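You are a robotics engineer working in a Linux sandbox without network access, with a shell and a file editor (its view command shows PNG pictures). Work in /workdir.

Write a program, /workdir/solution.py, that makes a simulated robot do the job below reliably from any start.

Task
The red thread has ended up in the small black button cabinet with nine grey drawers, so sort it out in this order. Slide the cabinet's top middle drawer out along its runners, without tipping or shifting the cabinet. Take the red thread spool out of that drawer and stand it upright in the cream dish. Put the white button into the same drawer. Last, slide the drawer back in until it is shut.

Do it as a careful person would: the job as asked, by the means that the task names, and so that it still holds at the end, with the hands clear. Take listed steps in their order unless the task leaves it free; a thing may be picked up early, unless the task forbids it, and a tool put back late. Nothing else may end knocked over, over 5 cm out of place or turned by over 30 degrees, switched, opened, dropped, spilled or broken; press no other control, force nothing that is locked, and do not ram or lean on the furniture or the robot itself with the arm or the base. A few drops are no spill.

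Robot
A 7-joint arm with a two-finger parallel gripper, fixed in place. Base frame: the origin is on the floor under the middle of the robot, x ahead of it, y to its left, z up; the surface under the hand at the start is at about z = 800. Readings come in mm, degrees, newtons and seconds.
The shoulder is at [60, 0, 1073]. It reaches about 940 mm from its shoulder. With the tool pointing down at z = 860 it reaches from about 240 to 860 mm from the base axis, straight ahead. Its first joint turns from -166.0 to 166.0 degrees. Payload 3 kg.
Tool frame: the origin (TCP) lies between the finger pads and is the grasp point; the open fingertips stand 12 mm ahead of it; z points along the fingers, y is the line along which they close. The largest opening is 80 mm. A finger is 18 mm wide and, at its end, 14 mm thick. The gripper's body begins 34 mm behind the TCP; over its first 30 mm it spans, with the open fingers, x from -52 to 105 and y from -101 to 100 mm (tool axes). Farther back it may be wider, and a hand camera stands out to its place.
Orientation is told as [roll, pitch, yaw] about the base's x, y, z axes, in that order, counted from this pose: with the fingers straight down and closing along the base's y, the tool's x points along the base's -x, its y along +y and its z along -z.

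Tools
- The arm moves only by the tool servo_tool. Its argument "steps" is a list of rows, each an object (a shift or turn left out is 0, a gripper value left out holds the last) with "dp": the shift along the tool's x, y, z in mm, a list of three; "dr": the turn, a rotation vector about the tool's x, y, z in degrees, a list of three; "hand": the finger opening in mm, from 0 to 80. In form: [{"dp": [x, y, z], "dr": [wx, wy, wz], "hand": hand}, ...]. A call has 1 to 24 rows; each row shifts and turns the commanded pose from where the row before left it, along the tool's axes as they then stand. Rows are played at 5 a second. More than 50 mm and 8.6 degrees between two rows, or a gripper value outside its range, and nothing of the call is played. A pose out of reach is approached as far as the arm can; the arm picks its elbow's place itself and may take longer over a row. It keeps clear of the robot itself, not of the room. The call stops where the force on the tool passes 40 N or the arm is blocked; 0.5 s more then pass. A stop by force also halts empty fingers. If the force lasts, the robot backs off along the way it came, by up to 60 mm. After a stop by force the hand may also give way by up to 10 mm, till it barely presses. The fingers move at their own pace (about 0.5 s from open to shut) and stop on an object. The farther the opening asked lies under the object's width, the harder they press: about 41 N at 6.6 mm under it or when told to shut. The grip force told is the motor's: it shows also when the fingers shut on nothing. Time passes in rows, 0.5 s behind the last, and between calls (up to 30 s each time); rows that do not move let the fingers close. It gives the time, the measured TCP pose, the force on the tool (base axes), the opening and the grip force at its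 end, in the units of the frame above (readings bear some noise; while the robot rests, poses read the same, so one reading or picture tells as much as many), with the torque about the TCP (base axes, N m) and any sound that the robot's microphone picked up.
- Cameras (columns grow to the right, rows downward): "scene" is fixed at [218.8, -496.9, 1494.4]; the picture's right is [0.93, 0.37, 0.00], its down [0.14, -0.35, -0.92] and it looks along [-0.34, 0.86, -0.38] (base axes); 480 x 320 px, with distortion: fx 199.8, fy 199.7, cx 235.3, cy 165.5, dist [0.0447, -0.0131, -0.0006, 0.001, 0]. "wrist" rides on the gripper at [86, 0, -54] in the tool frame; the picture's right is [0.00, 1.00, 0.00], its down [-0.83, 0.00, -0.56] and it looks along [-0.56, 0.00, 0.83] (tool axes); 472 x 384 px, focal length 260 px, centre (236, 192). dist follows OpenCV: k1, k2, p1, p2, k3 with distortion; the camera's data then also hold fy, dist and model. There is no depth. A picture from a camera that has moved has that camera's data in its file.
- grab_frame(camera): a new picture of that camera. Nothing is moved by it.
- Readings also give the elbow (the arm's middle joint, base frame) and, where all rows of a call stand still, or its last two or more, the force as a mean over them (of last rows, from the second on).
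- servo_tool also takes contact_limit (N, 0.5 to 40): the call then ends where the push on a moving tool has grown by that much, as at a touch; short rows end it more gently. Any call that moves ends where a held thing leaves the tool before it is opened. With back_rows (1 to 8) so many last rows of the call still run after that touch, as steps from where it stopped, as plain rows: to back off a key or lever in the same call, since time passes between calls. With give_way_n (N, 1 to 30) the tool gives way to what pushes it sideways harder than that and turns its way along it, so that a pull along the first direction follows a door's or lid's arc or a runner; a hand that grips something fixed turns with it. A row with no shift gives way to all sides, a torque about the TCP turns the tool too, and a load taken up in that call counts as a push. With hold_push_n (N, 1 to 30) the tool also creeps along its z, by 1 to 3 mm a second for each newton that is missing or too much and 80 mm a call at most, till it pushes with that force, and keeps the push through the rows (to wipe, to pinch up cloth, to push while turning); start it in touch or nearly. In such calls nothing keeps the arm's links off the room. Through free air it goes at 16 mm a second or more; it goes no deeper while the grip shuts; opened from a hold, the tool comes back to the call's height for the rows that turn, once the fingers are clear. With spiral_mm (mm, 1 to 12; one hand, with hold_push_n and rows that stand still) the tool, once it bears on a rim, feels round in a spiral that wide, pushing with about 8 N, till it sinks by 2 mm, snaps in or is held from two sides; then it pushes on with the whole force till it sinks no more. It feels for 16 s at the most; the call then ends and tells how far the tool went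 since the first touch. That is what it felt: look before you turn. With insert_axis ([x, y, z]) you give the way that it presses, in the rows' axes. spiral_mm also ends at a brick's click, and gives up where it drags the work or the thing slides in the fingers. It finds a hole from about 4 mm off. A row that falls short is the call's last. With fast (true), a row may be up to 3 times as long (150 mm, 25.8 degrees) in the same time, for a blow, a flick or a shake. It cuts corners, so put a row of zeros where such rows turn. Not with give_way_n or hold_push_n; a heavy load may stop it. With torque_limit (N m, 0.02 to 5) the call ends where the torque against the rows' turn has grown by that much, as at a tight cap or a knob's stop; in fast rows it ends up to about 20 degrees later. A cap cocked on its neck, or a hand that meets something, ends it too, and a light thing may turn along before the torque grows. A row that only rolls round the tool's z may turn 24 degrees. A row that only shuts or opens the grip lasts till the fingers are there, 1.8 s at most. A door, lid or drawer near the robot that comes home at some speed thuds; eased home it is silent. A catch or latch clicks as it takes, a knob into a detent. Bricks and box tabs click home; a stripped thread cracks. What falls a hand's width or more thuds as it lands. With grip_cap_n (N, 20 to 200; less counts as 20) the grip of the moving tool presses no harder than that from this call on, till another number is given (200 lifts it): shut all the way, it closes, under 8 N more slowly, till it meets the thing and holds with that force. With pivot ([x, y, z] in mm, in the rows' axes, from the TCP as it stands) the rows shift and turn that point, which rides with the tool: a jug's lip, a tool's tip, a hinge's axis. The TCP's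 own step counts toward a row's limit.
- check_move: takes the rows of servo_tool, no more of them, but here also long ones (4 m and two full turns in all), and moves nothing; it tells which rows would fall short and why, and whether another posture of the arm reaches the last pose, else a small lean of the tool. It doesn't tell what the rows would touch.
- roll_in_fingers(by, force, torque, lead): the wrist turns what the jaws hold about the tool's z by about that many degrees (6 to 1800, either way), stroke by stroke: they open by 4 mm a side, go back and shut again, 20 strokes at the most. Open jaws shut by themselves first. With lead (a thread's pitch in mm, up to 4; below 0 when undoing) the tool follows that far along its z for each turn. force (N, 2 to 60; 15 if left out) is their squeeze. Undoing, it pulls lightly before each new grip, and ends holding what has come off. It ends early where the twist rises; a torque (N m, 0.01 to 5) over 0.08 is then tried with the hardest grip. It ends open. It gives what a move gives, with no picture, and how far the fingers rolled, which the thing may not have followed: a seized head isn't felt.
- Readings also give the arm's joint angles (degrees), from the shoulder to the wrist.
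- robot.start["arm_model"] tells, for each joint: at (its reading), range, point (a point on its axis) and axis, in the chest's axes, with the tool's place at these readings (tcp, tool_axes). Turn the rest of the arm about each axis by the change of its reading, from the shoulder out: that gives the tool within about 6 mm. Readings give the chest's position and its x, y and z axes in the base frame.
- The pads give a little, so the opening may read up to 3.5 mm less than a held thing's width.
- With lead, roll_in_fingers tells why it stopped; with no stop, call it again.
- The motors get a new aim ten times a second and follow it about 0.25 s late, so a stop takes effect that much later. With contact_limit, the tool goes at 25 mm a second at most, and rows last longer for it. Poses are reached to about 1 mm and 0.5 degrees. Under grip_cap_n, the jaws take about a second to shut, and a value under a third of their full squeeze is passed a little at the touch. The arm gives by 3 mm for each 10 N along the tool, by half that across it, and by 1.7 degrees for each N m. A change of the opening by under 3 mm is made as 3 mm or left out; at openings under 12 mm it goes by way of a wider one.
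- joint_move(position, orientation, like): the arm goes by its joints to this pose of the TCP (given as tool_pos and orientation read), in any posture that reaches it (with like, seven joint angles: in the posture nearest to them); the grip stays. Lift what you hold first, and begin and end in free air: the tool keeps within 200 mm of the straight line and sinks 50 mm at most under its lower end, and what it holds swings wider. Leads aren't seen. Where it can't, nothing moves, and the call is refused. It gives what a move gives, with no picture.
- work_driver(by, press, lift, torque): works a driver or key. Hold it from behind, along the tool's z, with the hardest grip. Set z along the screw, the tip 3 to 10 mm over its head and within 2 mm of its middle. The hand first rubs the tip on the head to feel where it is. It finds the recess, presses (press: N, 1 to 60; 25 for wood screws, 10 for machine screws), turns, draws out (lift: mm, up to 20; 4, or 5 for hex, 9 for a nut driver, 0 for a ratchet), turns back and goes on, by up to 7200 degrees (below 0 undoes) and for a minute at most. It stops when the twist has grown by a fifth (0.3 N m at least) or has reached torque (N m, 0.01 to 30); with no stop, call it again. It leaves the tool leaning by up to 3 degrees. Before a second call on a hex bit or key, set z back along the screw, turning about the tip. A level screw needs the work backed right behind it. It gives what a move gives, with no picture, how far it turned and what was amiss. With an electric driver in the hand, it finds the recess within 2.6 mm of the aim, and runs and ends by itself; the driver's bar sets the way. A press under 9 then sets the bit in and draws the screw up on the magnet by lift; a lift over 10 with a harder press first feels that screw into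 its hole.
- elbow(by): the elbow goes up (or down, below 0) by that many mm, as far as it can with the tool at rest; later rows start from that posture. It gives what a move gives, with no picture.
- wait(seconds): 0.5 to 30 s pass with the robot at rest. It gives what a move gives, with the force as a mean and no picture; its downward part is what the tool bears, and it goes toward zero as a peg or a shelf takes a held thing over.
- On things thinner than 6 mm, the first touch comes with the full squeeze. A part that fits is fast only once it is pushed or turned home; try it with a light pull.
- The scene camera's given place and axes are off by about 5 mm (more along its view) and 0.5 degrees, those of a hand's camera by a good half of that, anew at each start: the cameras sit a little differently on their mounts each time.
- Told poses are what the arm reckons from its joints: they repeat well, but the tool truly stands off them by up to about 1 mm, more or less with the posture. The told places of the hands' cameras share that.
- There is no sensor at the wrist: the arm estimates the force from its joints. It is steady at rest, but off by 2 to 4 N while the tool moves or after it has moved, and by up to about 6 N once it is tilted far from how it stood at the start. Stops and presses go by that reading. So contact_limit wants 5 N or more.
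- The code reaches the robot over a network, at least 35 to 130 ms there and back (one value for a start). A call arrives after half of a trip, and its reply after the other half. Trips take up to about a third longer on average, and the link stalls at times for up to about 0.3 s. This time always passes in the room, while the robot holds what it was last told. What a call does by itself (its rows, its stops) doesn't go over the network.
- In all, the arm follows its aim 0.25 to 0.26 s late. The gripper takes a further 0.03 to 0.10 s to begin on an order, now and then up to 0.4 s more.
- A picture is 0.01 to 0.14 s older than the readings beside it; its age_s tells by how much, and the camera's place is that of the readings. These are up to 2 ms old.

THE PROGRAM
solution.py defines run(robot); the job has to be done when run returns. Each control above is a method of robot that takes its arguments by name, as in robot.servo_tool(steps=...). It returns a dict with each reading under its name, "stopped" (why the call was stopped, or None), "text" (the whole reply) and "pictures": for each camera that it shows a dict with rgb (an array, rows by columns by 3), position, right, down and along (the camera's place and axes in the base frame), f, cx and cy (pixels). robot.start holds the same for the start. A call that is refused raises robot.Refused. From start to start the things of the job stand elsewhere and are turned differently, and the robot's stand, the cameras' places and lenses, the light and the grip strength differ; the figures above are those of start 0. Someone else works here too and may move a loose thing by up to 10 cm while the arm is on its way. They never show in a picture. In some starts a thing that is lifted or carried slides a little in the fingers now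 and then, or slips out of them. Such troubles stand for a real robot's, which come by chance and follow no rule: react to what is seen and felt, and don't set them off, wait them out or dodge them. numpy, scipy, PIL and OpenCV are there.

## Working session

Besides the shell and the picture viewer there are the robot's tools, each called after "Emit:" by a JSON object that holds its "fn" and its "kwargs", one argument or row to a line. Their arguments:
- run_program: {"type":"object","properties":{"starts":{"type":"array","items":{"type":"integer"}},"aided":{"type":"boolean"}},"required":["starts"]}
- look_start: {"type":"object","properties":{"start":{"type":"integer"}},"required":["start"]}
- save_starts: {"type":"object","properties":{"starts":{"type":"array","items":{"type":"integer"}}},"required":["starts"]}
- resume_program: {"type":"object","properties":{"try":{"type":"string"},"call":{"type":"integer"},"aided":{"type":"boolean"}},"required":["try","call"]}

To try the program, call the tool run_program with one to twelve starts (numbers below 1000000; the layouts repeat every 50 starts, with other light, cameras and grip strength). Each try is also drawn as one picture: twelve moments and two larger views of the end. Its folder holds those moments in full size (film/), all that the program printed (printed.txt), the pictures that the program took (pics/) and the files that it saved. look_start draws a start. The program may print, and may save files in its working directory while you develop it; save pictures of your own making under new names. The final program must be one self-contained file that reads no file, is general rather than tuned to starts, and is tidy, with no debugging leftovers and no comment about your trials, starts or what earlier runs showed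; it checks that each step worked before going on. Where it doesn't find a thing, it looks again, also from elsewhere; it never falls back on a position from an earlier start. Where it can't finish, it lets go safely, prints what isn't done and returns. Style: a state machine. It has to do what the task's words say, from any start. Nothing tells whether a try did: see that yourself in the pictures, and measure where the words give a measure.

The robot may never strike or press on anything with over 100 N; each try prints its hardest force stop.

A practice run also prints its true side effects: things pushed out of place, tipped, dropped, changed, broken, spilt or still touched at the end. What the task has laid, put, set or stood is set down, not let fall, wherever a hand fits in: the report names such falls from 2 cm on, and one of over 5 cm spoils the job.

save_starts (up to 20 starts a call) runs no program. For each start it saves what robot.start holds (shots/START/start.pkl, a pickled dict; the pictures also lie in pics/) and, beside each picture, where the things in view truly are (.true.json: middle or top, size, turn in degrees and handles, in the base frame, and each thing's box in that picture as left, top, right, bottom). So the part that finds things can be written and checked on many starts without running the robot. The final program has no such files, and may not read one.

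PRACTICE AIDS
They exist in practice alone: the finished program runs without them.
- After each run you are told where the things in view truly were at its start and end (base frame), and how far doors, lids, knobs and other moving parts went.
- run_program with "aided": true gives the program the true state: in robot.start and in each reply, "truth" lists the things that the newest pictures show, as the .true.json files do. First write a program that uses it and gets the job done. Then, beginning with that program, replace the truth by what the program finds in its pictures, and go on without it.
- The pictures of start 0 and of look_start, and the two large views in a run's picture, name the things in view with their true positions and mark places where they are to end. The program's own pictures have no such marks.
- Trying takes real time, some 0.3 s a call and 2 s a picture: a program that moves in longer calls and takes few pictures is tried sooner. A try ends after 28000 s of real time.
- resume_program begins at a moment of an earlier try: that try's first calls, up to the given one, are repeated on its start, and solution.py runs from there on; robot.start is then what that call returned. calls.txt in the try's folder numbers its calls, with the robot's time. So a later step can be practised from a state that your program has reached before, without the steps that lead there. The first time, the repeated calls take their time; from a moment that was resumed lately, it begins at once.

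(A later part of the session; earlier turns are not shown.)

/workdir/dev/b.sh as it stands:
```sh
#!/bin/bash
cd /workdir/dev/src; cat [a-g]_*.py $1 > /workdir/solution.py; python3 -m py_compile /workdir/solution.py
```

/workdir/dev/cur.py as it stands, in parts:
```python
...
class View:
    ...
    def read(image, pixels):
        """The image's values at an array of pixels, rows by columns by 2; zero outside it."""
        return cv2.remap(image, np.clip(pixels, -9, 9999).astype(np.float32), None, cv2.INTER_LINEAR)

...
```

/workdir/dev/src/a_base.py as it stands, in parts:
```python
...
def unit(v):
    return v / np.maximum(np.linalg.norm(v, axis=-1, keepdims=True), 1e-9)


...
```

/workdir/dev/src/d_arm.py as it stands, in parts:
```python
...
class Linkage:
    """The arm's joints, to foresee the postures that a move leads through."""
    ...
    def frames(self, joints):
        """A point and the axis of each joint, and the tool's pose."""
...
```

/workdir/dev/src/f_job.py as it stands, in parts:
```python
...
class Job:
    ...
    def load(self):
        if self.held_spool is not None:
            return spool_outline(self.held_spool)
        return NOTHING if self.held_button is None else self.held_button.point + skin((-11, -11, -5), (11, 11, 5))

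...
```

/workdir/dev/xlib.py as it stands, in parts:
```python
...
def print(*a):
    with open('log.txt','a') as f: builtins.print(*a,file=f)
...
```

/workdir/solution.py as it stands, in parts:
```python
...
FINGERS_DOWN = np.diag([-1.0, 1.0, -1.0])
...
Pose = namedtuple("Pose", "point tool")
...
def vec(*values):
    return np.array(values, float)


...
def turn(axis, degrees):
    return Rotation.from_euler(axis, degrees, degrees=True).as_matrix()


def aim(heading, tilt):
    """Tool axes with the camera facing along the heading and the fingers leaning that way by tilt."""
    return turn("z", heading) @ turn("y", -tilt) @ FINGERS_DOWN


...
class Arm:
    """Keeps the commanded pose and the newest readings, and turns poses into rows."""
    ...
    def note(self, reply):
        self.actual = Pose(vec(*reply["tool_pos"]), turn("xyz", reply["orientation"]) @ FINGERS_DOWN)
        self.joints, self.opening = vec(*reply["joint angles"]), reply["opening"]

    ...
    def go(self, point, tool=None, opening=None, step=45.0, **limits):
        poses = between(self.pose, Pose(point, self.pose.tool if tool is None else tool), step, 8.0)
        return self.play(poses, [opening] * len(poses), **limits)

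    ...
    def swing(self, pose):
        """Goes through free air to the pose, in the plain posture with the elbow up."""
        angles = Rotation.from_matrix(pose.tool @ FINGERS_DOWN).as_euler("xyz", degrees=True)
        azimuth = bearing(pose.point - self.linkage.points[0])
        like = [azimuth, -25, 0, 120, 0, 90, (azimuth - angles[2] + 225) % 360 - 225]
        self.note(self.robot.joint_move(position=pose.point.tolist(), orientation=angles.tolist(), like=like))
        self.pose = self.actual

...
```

Emit:
{"fn": "run_program", "kwargs": {
  "starts": [227]
}}

```text
start 227: the program ran to its end; ended at 8 s after 14 calls; force stops 0; side effects: none; picture: runs/036_start227/film.png
truly, at the start (base frame, mm): top centre drawer of the button cabinet middle [230.0, 768.0, 987.0], slid to 0.0 (shut 0.0, open 115.0); button dish top [227.0, 467.0, 806.0], turned -7.0 degrees; button middle [187.0, 667.0, 802.0], turned 109.0 degrees
truly, at the end (base frame, mm): top centre drawer of the button cabinet middle [230.0, 768.0, 987.0], slid to 0.0 (shut 0.0, open 115.0); button dish top [227.0, 467.0, 806.0], turned -7.0 degrees; button middle [187.0, 667.0, 802.0], turned 109.0 degrees
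truly, parts that move: top centre drawer of the button cabinet slides from 0 (shut) to 115 (open) mm: 0 at the start, 0 to 0 on the way, 0 at the end
OK same place [-170.  374. 1222.] [ 38. -52.  53. 116.  40.  99.  85.]
OK 20 up [-170.  374. 1242.] [ 37. -52.  52. 113.  40. 102.  85.]
swing refused it found no way there; nothing moved
True
rows 0.15 [-111.  373. 1232.] [ 37. -52.  48. 119.  37. 100.  79.]
swing refused it found no way there; nothing moved
False
rows 0.3 [ -71.  373. 1239.] [ -6. -89.  38. 114.  61. 135.  46.]
swing refused it found no way there; nothing moved
False
rows 0.5 [ -71.  373. 1239.] [ -6. -89.  38. 114.  61. 135.  46.]
swing refused it found no way there; nothing moved
False
rows 0.75 [ -71.  373. 1239.] [ -6. -89.  38. 114.  61. 135.  46.]
swing refused it found no way there; nothing moved
False
rows 1 [ -71.  373. 1239.] [ -6. -89.  38. 114.  61. 135.  46.]
swing refused it found no way there; nothing moved
```

```bash
cd /workdir; cat runs/036_start227/calls.txt; ls runs/036_start227/film runs/036_start227/pics; cat runs/036_start227/printed.txt | tail -5; ls shots | tr '\n' ' '
```

```text
1 0.0 s grab_frame
2 1.5 s joint_move
3 2.3 s joint_move
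4 3.5 s servo_tool
5 5.7 s servo_tool
6 6.5 s servo_tool
7 7.3 s servo_tool
8 8.1 s servo_tool
runs/036_start227/film:
00_0s.png
01_0s.png
02_0s.png
03_6s.png
04_6s.png
05_6s.png
06_6s.png
07_6s.png
08_6s.png
09_8s.png
10_8s.png
11_8s.png

runs/036_start227/pics:
000_scene.json
000_scene.png
000_wrist.json
000_wrist.png
001_wrist.json
001_wrist.png
rows 0.75 [ -71.  373. 1239.] [ -6. -89.  38. 114.  61. 135.  46.]
swing refused it found no way there; nothing moved
False
rows 1 [ -71.  373. 1239.] [ -6. -89.  38. 114.  61. 135.  46.]
swing refused it found no way there; nothing moved
0 1 10 11 12 13 14 15 155 16 17 18 19 2 20 21 22 23 24 25 26 27 28 29 3 30 31 32 33 34 35 36 37 38 39 4 40 41 42 43 44 45 46 47 48 49 5 6 7 8 9 
```

View /workdir/runs/036_start227/film.png

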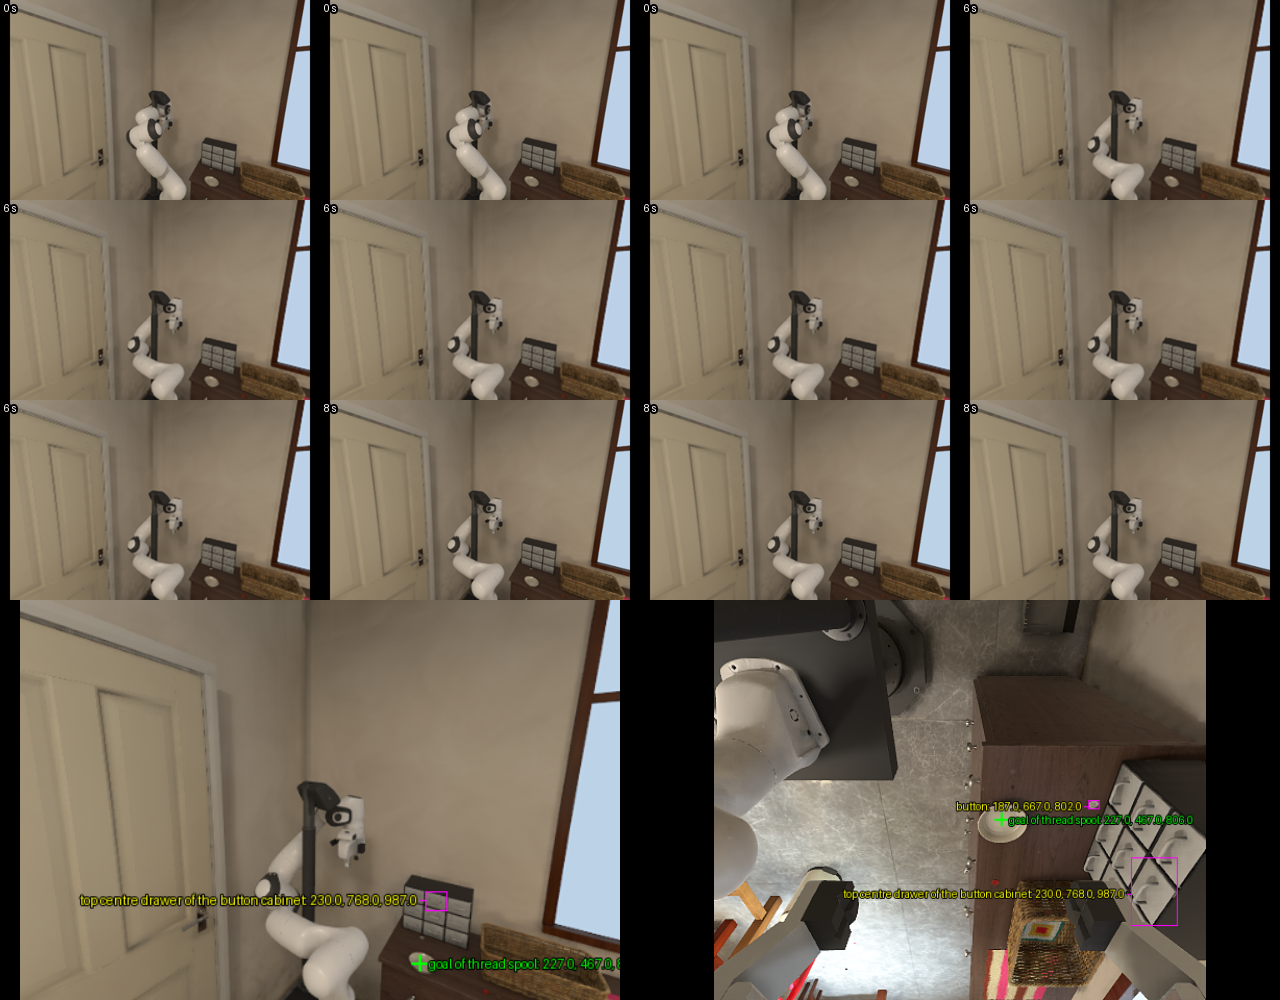

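```bash
cd /workdir; ls shots/4 shots/4/pics 2>/dev/null; python3 - <<'E'
import pickle,numpy as np,cv2
ims=[]
for k in (0,4,10,27,32,19):
    r=pickle.load(open(f'shots/{k}/start.pkl','rb'))
    s=r['pictures']['scene']; w=r['pictures']['wrist']
    a=cv2.resize(s['rgb'],(480,320)); b=cv2.resize(w['rgb'],(393,320))
    im=np.hstack([a,b]).copy(); cv2.putText(im,f"{k} {r['tool_pos']} cam {np.round(s['position'])}",(5,15),0,.45,(255,255,0),1); ims.append(im)
m=np.vstack([np.hstack(ims[i:i+2]) for i in (0,2,4)])
cv2.imwrite('dev/m.png',m[...,::-1])
print(list(r.keys()))
E
```

```text
shots/4:
pics
start.pkl

shots/4/pics:
000_scene.json
000_scene.png
000_scene.true.json
000_wrist.json
000_wrist.png
000_wrist.true.json
['stopped', 'text', 't', 'tool_pos', 'orientation', 'contact_force', 'torque', 'opening', 'grasp_force', 'joint angles', 'elbow', 'chest position', 'chest axes', 'pictures', 'arm_model']
```

View /workdir/dev/m.png

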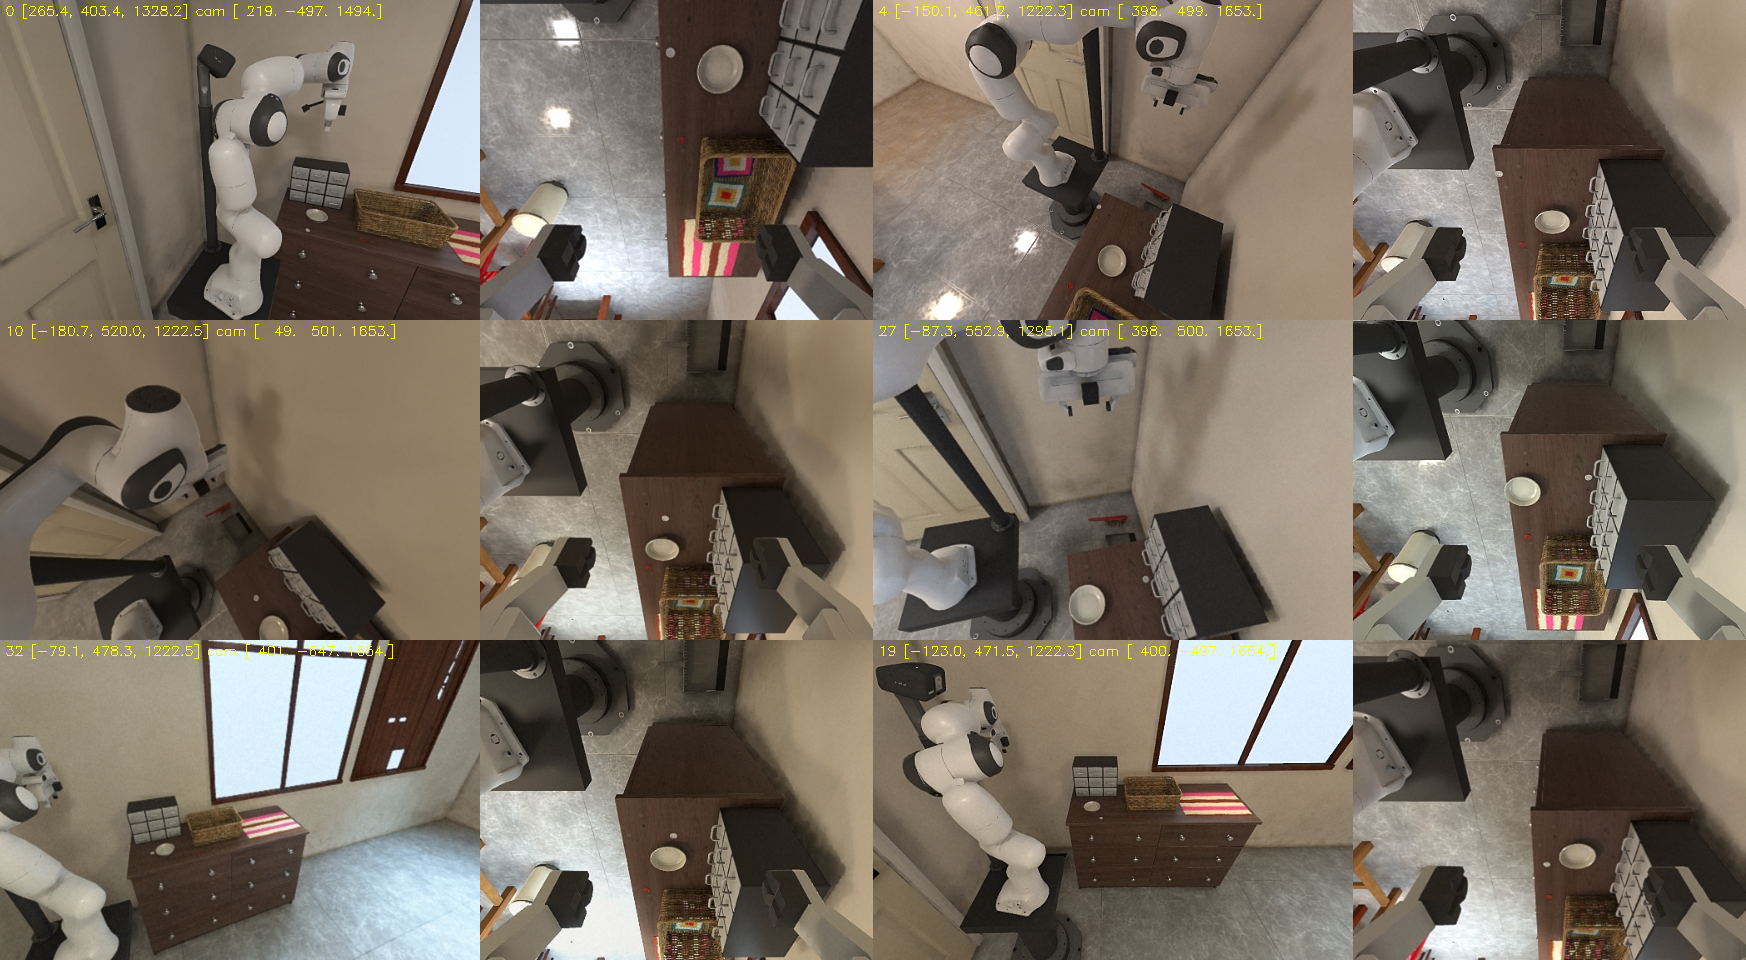

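```bash
cd /workdir; cat > dev/t45.py <<'E'
import pickle,numpy as np,cv2,sys
sys.path.insert(0,'/workdir/dev'); import cur as S
def ray(p,px):
    return np.array(p['position']),S.unit((px[0]-p['cx'])/p['f']*np.array(p['right'])+(px[1]-p['cy'])/p['f']*np.array(p['down'])+np.array(p['along']))
def atz(p,px,z): o,d=ray(p,px); return o+d*(z-o[2])/d[2]
L=lambda k: pickle.load(open(f'shots/{k}/start.pkl','rb'))
print(atz(L(4)['pictures']['wrist'],((1428-1353)*1.2,63*1.2),745))
print(atz(L(19)['pictures']['wrist'],((1418-1353)*1.2,(683-640)*1.2),745))
print(atz(L(0)['pictures']['scene'],(213,247),745), atz(L(4)['pictures']['scene'],(1099-873,156),745),atz(L(27)['pictures']['scene'],(1000-873,523-320),745))
def tri(rs):
    A=sum(np.eye(3)-np.outer(d,d) for o,d in rs); b=sum((np.eye(3)-np.outer(d,d))@o for o,d in rs); return np.linalg.solve(A,b)
print('head',tri([ray(L(0)['pictures']['scene'],(216,60)),ray(L(19)['pictures']['scene'],(910-873,680-640))]))
r=pickle.load(open('runs/035_start227/rec.pkl','rb')); lk=S.Linkage(r)
for q in (r['joint angles'],[38,-52,53,116,40,99,85],[37,-52,48,119,37,100,79],[-6,-89,38,114,61,135,46]):
    p,a,pose=lk.frames(np.array(q,float)); print(q,'elbow',p[3].round(),'wrist',p[5].round(),'tcp',pose.point.round())
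for k in (4,9,19,28,32):
    r=L(k); lk=S.Linkage(r); p,a,pose=lk.frames(lk.at); print(k,'elbow',p[3].round(),'wrist',p[5].round(),'tcp',pose.point.round())
E
python3 dev/t45.py; python3 - <<'E'
import cv2,numpy as np
a=cv2.imread('/workdir/runs/036_start227/film/00_0s.png'); b=cv2.imread('/workdir/runs/036_start227/film/11_8s.png'); print(a.shape)
h,w=a.shape[:2]
c=lambda i: cv2.resize(i[int(h*.35):,int(w*.3):int(w*.7)],None,fx=4*480/w,fy=4*480/w,interpolation=cv2.INTER_CUBIC)
cv2.imwrite('/workdir/dev/m.png',np.hstack([c(a),c(b)]))
E
```

```text
[-140.59950165  184.44073964  745.        ]
[-154.70886717  186.22536954  745.        ]
[-165.16165155  169.96089665  745.        ] [-153.82711621  167.47175704  745.        ] [-155.91806787  163.8392696   745.        ]
head [-109.87027202  137.15283601 1576.02000868]
[59.1, -35.8, 46.3, 117.9, 25.0, 88.8, 98.9] elbow [ -62.  -88. 1363.] wrist [-156.  287. 1429.] tcp [-169.  374. 1222.]
[38, -52, 53, 116, 40, 99, 85] elbow [-153.  -82. 1307.] wrist [-170.  290. 1430.] tcp [-164.  378. 1223.]
[37, -52, 48, 119, 37, 100, 79] elbow [-149.  -80. 1311.] wrist [-121.  290. 1439.] tcp [-106.  374. 1231.]
[-6, -89, 38, 114, 61, 135, 46] elbow [-248.   84. 1144.] wrist [-137.  310. 1445.] tcp [ -76.  375. 1239.]
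4 elbow [  26.   16. 1398.] wrist [-119.  379. 1429.] tcp [-150.  461. 1222.]
9 elbow [  12.   10. 1396.] wrist [-105.  383. 1429.] tcp [-128.  468. 1222.]
19 elbow [   5.   10. 1395.] wrist [-102.  386. 1430.] tcp [-123.  472. 1222.]
28 elbow [   8.    8. 1395.] wrist [ -93.  386. 1429.] tcp [-113.  472. 1222.]
32 elbow [ -27.    3. 1388.] wrist [ -74.  391. 1430.] tcp [ -79.  478. 1223.]
(400, 640, 3)
```

View /workdir/dev/m.png

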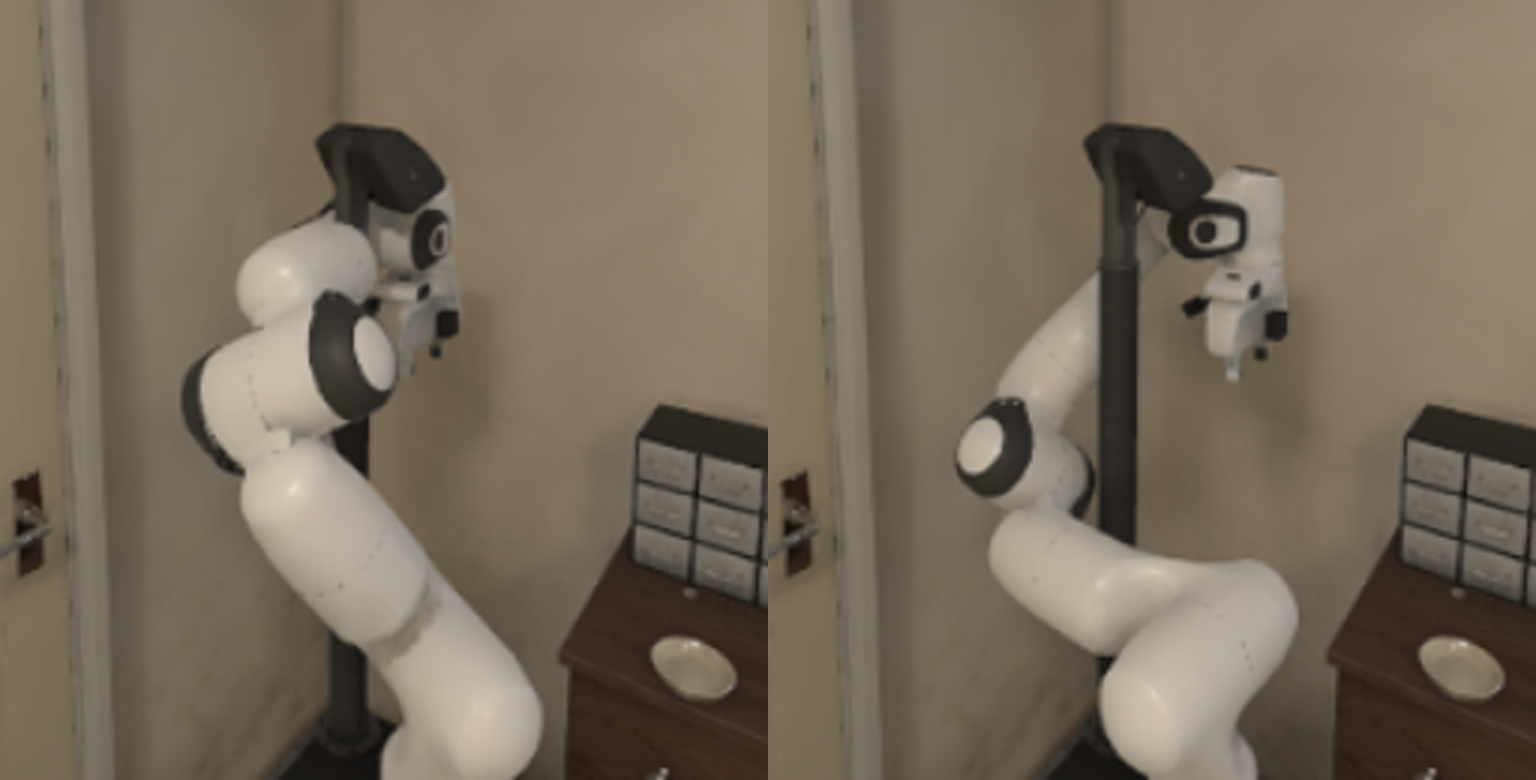

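```bash
cd /workdir; cat > dev/t46.py <<'E'
exec(open('dev/t45.py').read().split("print(atz(L(4)")[0])
r=pickle.load(open('runs/035_start227/rec.pkl','rb')); p=r['picture']
print(atz(p,((850-714)*472/492,(682-600)*.96),745), p['position'])
import json
j=json.load(open('runs/036_start227/pics/000_scene.json')); print(j)
a=cv2.imread('runs/036_start227/pics/000_scene.png'); b=cv2.imread('runs/036_start227/pics/000_wrist.png')
def proj(p,X): s=(np.array(X)-p['position'])@np.array([p['right'],p['down'],p['along']]).T; return tuple((2*(p['f']*s[:2]/s[2]+(p['cx'],p['cy']))).round().astype(int))
a=cv2.resize(a,None,fx=2,fy=2); b=cv2.resize(b,None,fx=2,fy=2)
for z in range(745,1300,50): cv2.circle(b,proj(p,(-155,170,z)),4,(0,255,0),-1)
cv2.imwrite('dev/m.png',np.hstack([np.pad(a,((0,128),(0,0),(0,0))),b]))
E
python3 dev/t46.py
```

```text
[-155.12893362  173.35914996  745.        ] [-255.9  374.8 1276. ]
{'position': [398.1, -647.0, 1655.2], 'right': [0.8428, 0.5383, 0.0], 'down': [0.0835, -0.1308, -0.9879], 'along': [-0.5318, 0.8326, -0.1552], 'f': 208.7, 'cx': 235.3, 'cy': 165.5, 'fy': 208.6, 'dist': [0.0447, -0.0131, -0.0006, 0.001, 0], 'model': 'radial', 'age_s': 0.108}
```

View /workdir/dev/m.png

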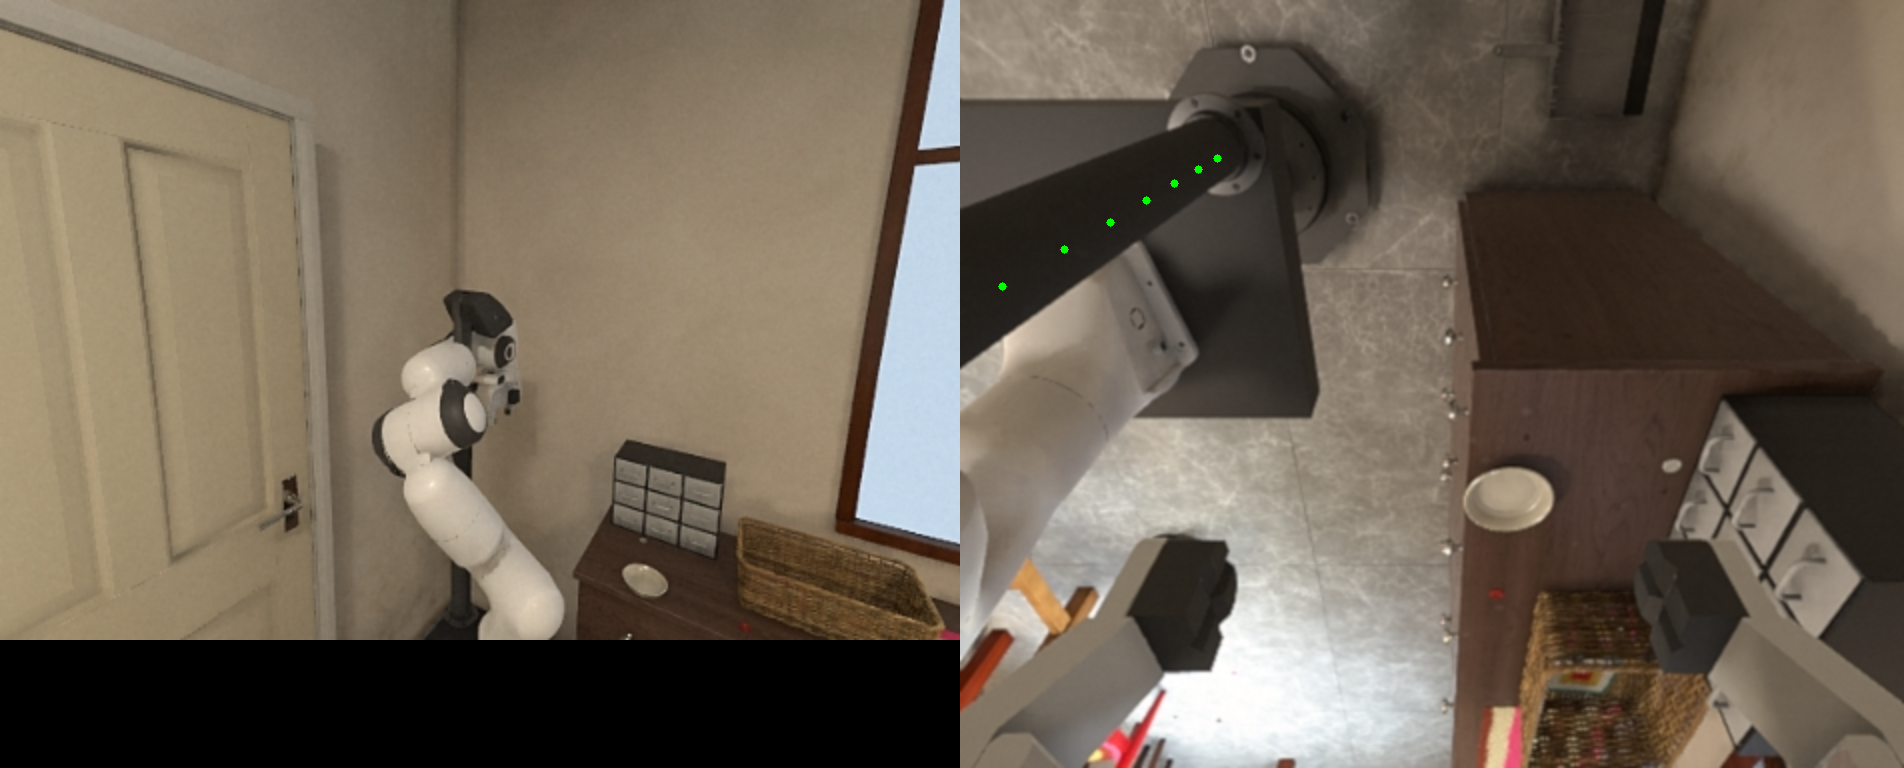

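Emit:
{"fn": "save_starts", "kwargs": {
  "starts": [1004,1009,1010,1011,1016,1019,1027,1028,1032,1041,1044,1054,1059,1060,1061,1066,1069,1077,1078,1082]
}}

```text
shots/1004: start.pkl, pics/000_scene.true.json, pics/000_wrist.true.json
shots/1009: start.pkl, pics/000_scene.true.json, pics/000_wrist.true.json
shots/1010: start.pkl, pics/000_scene.true.json, pics/000_wrist.true.json
shots/1011: start.pkl, pics/000_scene.true.json, pics/000_wrist.true.json
shots/1016: start.pkl, pics/000_scene.true.json, pics/000_wrist.true.json
shots/1019: start.pkl, pics/000_scene.true.json, pics/000_wrist.true.json
shots/1027: start.pkl, pics/000_scene.true.json, pics/000_wrist.true.json
shots/1028: start.pkl, pics/000_scene.true.json, pics/000_wrist.true.json
shots/1032: start.pkl, pics/000_scene.true.json, pics/000_wrist.true.json
shots/1041: start.pkl, pics/000_scene.true.json, pics/000_wrist.true.json
shots/1044: start.pkl, pics/000_scene.true.json, pics/000_wrist.true.json
shots/1054: start.pkl, pics/000_scene.true.json, pics/000_wrist.true.json
shots/1059: start.pkl, pics/000_scene.true.json, pics/000_wrist.true.json
shots/1060: start.pkl, pics/000_scene.true.json, pics/000_wrist.true.json
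shots/1061: start.pkl, pics/000_scene.true.json, pics/000_wrist.true.json
shots/1066: start.pkl, pics/000_scene.true.json, pics/000_wrist.true.json
shots/1069: start.pkl, pics/000_scene.true.json, pics/000_wrist.true.json
shots/1077: start.pkl, pics/000_scene.true.json, pics/000_wrist.true.json
shots/1078: start.pkl, pics/000_scene.true.json, pics/000_wrist.true.json
shots/1082: start.pkl, pics/000_scene.true.json, pics/000_wrist.true.json
```

Emit:
{"fn": "save_starts", "kwargs": {
  "starts": [1091,1094,1104,1109,1110,1111,1116,1119,1127,1128,1132,1141,1144,1177,1227,1277,1327,1377,1427,1477]
}}

```text
shots/1091: start.pkl, pics/000_scene.true.json, pics/000_wrist.true.json
shots/1094: start.pkl, pics/000_scene.true.json, pics/000_wrist.true.json
shots/1104: start.pkl, pics/000_scene.true.json, pics/000_wrist.true.json
shots/1109: start.pkl, pics/000_scene.true.json, pics/000_wrist.true.json
shots/1110: start.pkl, pics/000_scene.true.json, pics/000_wrist.true.json
shots/1111: start.pkl, pics/000_scene.true.json, pics/000_wrist.true.json
shots/1116: start.pkl, pics/000_scene.true.json, pics/000_wrist.true.json
shots/1119: start.pkl, pics/000_scene.true.json, pics/000_wrist.true.json
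shots/1127: start.pkl, pics/000_scene.true.json, pics/000_wrist.true.json
shots/1128: start.pkl, pics/000_scene.true.json, pics/000_wrist.true.json
shots/1132: start.pkl, pics/000_scene.true.json, pics/000_wrist.true.json
shots/1141: start.pkl, pics/000_scene.true.json, pics/000_wrist.true.json
shots/1144: start.pkl, pics/000_scene.true.json, pics/000_wrist.true.json
shots/1177: start.pkl, pics/000_scene.true.json, pics/000_wrist.true.json
shots/1227: start.pkl, pics/000_scene.true.json, pics/000_wrist.true.json
shots/1277: start.pkl, pics/000_scene.true.json, pics/000_wrist.true.json
shots/1327: start.pkl, pics/000_scene.true.json, pics/000_wrist.true.json
shots/1377: start.pkl, pics/000_scene.true.json, pics/000_wrist.true.json
shots/1427: start.pkl, pics/000_scene.true.json, pics/000_wrist.true.json
shots/1477: start.pkl, pics/000_scene.true.json, pics/000_wrist.true.json
```

```bash
cd /workdir; cat > dev/t47.py <<'E'
import pickle,glob,numpy as np,sys,json
sys.path.insert(0,'/workdir/dev'); import cur as S
rows={}
for d in glob.glob('runs/*'):
    try: r=pickle.load(open(d+'/rec.pkl','rb'))
    except Exception: continue
    if r['t']==0 and r.get('arm_model'): rows[int(d.split('start')[1].split('_')[0])]=r
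for d in glob.glob('shots/*/start.pkl'): rows[int(d.split('/')[1])]=pickle.load(open(d,'rb'))
out=[]
for k,r in rows.items():
    lk=S.Linkage(r); p,a,pose=lk.frames(lk.at)
    u=S.unit((p[5]-p[3])*(1,1,0)); side=np.cross(u,np.array([-160,170,0])-p[5]*(1,1,0))[2]
    out.append((side,k,np.round(r['tool_pos']),np.round(lk.at),p[3].round(),p[5].round()))
out.sort(key=lambda x:x[0])
for o in out[:16]: print(round(o[0]),*o[1:])
P=np.array([o[2] for o in out]); print(len(out),P.min(0),P.max(0))
import cv2
im=np.full((700,900,3),255,np.uint8)
for o in out: cv2.circle(im,(int(o[2][0]+400),int(700-o[2][1])),3,(0,0,255) if o[2][2]<1224 else (0,0,0),-1)
cv2.circle(im,(240,530),25,(0,0,0),2); cv2.circle(im,(460,700),25,(0,0,0),2); cv2.imwrite('dev/m.png',im)
for k in sorted(rows,key=lambda k:(k%50,k)):
    if k%50==27: print(k,rows[k]['tool_pos'])
E
python3 dev/t47.py
```

```text
-11 1077 [-168.  377. 1260.] [ 33. -53.  52. 109.  41. 106.  84.] [-160.  -67. 1305.] [-177.  290. 1467.]
27 1477 [-152.  381. 1277.] [ 45. -40.  49. 108.  30. 100.  92.] [ -99.  -73. 1349.] [-150.  293. 1484.]
32 227 [-169.  374. 1222.] [ 59. -36.  46. 118.  25.  89.  99.] [ -62.  -88. 1363.] [-156.  287. 1429.]
112 32 [ -79.  478. 1222.] [ 46. -20.  51. 109.  15.  84.  94.] [ -27.    3. 1388.] [ -74.  391. 1430.]
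115 19 [-123.  472. 1222.] [ 65. -14.  41. 107.   9.  83. 104.] [   5.   10. 1395.] [-102.  386. 1430.]
115 141 [-155.  460. 1222.] [ 90. -11.  23. 107.   4.  83. 112.] [  28.   17. 1398.] [-122.  378. 1429.]
116 4 [-150.  461. 1222.] [ 87. -11.  25. 107.   5.  83. 111.] [  26.   16. 1398.] [-119.  379. 1429.]
116 9 [-128.  468. 1222.] [ 71. -13.  36. 108.   8.  83. 106.] [  12.   10. 1396.] [-105.  383. 1429.]
117 1227 [-142.  451. 1222.] [ 89. -13.  22. 110.   5.  82. 110.] [  29.    3. 1398.] [-111.  368. 1430.]
118 1009 [ -64.  462. 1268.] [ 49. -21.  45. 104.  15.  91.  92.] [ -24.   -8. 1388.] [ -61.  374. 1474.]
119 1041 [-136.  477. 1246.] [ 71. -10.  38. 102.   6.  86. 107.] [  15.   25. 1395.] [-110.  393. 1452.]
120 28 [-113.  472. 1222.] [ 66. -14.  39. 108.   9.  83. 103.] [   8.    8. 1395.] [ -93.  386. 1429.]
125 1082 [ -83.  478. 1248.] [ 54. -16.  45. 104.  11.  87.  97.] [  -6.    9. 1393.] [ -72.  391. 1456.]
125 1059 [ -38.  471. 1247.] [ 44. -22.  47. 108.  16.  88.  88.] [ -31.   -4. 1387.] [ -41.  383. 1454.]
125 1277 [ -70.  443. 1222.] [ 66. -22.  33. 115.  12.  84.  96.] [  -3.  -31. 1392.] [ -61.  356. 1429.]
128 1141 [ -37.  414. 1222.] [ 62. -30.  32. 121.  15.  85.  89.] [ -23.  -64. 1383.] [ -38.  326. 1430.]
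123 [-181.  122. 1222.] [ 536.  553. 1352.]
27 [-87.3, 552.9, 1295.1]
227 [-169.4, 374.1, 1222.0]
1027 [388.6, 352.3, 1267.9]
1077 [-168.2, 377.0, 1259.8]
1127 [408.3, 306.1, 1302.6]
1177 [315.1, 230.6, 1344.3]
1227 [-141.5, 450.9, 1222.5]
1277 [-70.3, 443.3, 1222.3]
1327 [93.1, 467.6, 1285.3]
1377 [32.2, 455.8, 1349.5]
1427 [3.0, 529.9, 1297.7]
1477 [-152.5, 380.9, 1276.7]
```

View /workdir/dev/m.png

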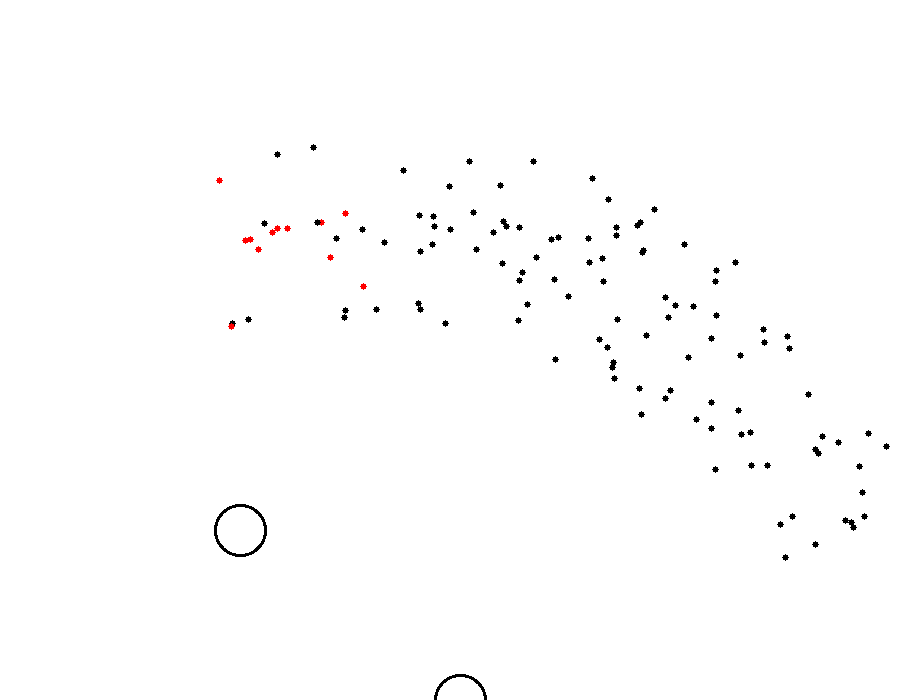

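```bash
cd /workdir; dev/b.sh; cat >> solution.py <<'E'

def run(robot):
    arm=Arm(robot)
    def show(tag): print(tag,np.round(arm.actual.point),np.round(arm.joints),'elbow',arm.linkage.frames(arm.joints)[0][3].round())
    def jm(tag,point,heading,tilt=0,like=None):
        angles = Rotation.from_matrix(aim(heading,tilt) @ FINGERS_DOWN).as_euler("xyz", degrees=True)
        kw=dict(position=list(map(float,point)),orientation=angles.tolist())
        if like is not None: kw['like']=list(map(float,like))
        try:
            arm.note(robot.joint_move(**kw)); arm.pose=arm.actual; show('OK '+tag); return True
        except robot.Refused as e: print('refused',tag,e); return False
    goal=Pose(turn('z',60)@vec(430,0,1290),aim(85,0))
    def home():
        try: arm.swing(goal); show('HOME'); return True
        except robot.Refused as e: print('home refused',e); return False
    k=round(arm.actual.point[2])
    show('start')
    if k==1222:
        for p in ((-320,330,1270),(-350,150,1290),(-280,-20,1290)):
            print(arm.go(vec(*p))); show('rows')
            if home(): return
        for p,h in (((-100,-200,1300),0),((100,-250,1300),0),((300,-100,1300),0)):
            jm('via',p,h)
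            if home(): return
    elif k==1260:
        for p,h in (((-280,-20,1290),90),((-100,-200,1300),90),((300,-100,1300),0)):
            jm('via',p,h)
            if home(): return
    else:
        for p,h,t in (((-100,-100,1450),90,0),((-250,50,1750),150,90),((-50,150,1780),90,90),((200,200,1700),60,90)):
            jm('via',p,h,t)
            if home(): return
E
```

```text
(no output)
```

Emit:
{"fn": "run_program", "kwargs": {
  "starts": [227,1077,1477]
}}

```text
start 227: the program ran to its end; ended at 18 s after 9 calls; force stops 0; side effects: none; picture: runs/039_start227/film.png
truly, at the start (base frame, mm): top centre drawer of the button cabinet middle [230.0, 768.0, 987.0], slid to 0.0 (shut 0.0, open 115.0); button dish top [227.0, 467.0, 806.0], turned -7.0 degrees; button middle [187.0, 667.0, 802.0], turned 109.0 degrees
truly, at the end (base frame, mm): top centre drawer of the button cabinet middle [230.0, 768.0, 987.0], slid to 0.0 (shut 0.0, open 115.0); button dish top [227.0, 467.0, 806.0], turned -7.0 degrees; button middle [187.0, 667.0, 802.0], turned 109.0 degrees
truly, parts that move: top centre drawer of the button cabinet slides from 0 (shut) to 115 (open) mm: 0 at the start, 0 to 0 on the way, 0 at the end
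start [-169.  374. 1222.] [ 59. -36.  46. 118.  25.  89.  99.] elbow [ -62.  -88. 1363.]
False
rows [-217.  360. 1237.] [ 37. -56.  55. 110.  44. 104.  89.] elbow [-168.  -86. 1291.]
home refused it found no way there; nothing moved
False
rows [-217.  360. 1237.] [ 37. -56.  55. 110.  44. 104.  89.] elbow [-167.  -86. 1291.]
home refused it found no way there; nothing moved
False
rows [-217.  360. 1237.] [ 37. -56.  55. 110.  44. 104.  89.] elbow [-167.  -86. 1291.]
home refused it found no way there; nothing moved
OK via [-100. -200. 1300.] [ -94.  -54.  -16.  126.  -14.  106. -108.] elbow [  51.  208. 1325.]
HOME [ 214.  372. 1290.] [ 65. -26.   2. 113.   1.  93. -18.] elbow [  31.  -56. 1393.]

start 1077: the program ran to its end; ended at 8 s after 3 calls; force stops 0; side effects: none; picture: runs/039_start1077/film.png
truly, at the start (base frame, mm): top centre drawer of the button cabinet middle [230.0, 768.0, 987.0], slid to 0.0 (shut 0.0, open 115.0); button dish top [227.0, 467.0, 806.0], turned -7.0 degrees; button middle [187.0, 667.0, 802.0], turned 109.0 degrees
truly, at the end (base frame, mm): top centre drawer of the button cabinet middle [230.0, 768.0, 987.0], slid to 0.0 (shut 0.0, open 115.0); button dish top [227.0, 467.0, 806.0], turned -7.0 degrees; button middle [187.0, 667.0, 802.0], turned 109.0 degrees
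truly, parts that move: top centre drawer of the button cabinet slides from 0 (shut) to 115 (open) mm: 0 at the start, 0 to 0 on the way, 0 at the end
start [-168.  377. 1260.] [ 33. -53.  52. 109.  41. 106.  84.] elbow [-160.  -67. 1305.]
OK via [-280.  -20. 1290.] [130. -47.  31. 119.  22. 102.  67.] elbow [ 143. -167. 1341.]
HOME [ 216.  372. 1290.] [ 65. -26.   1. 112.   1.  94. -18.] elbow [  32.  -56. 1394.]

start 1477: the program ran to its end; ended at 7 s after 3 calls; force stops 0; side effects: none; picture: runs/039_start1477/film.png
truly, at the start (base frame, mm): top centre drawer of the button cabinet middle [230.0, 768.0, 987.0], slid to 0.0 (shut 0.0, open 115.0); button dish top [227.0, 467.0, 806.0], turned -7.0 degrees; button middle [187.0, 667.0, 802.0], turned 109.0 degrees
truly, at the end (base frame, mm): top centre drawer of the button cabinet middle [230.0, 768.0, 987.0], slid to 0.0 (shut 0.0, open 115.0); button dish top [227.0, 467.0, 806.0], turned -7.0 degrees; button middle [187.0, 667.0, 802.0], turned 109.0 degrees
truly, parts that move: top centre drawer of the button cabinet slides from 0 (shut) to 115 (open) mm: 0 at the start, 0 to 0 on the way, 0 at the end
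start [-152.  381. 1277.] [ 45. -40.  49. 108.  30. 100.  92.] elbow [ -99.  -73. 1349.]
OK via [-100. -100. 1450.] [114. -59.  18.  91.  26. 144.  54.] elbow [ 129. -221. 1304.]
HOME [ 215.  372. 1290.] [ 65. -26.   1. 112.   1.  93. -18.] elbow [  32.  -56. 1394.]
```

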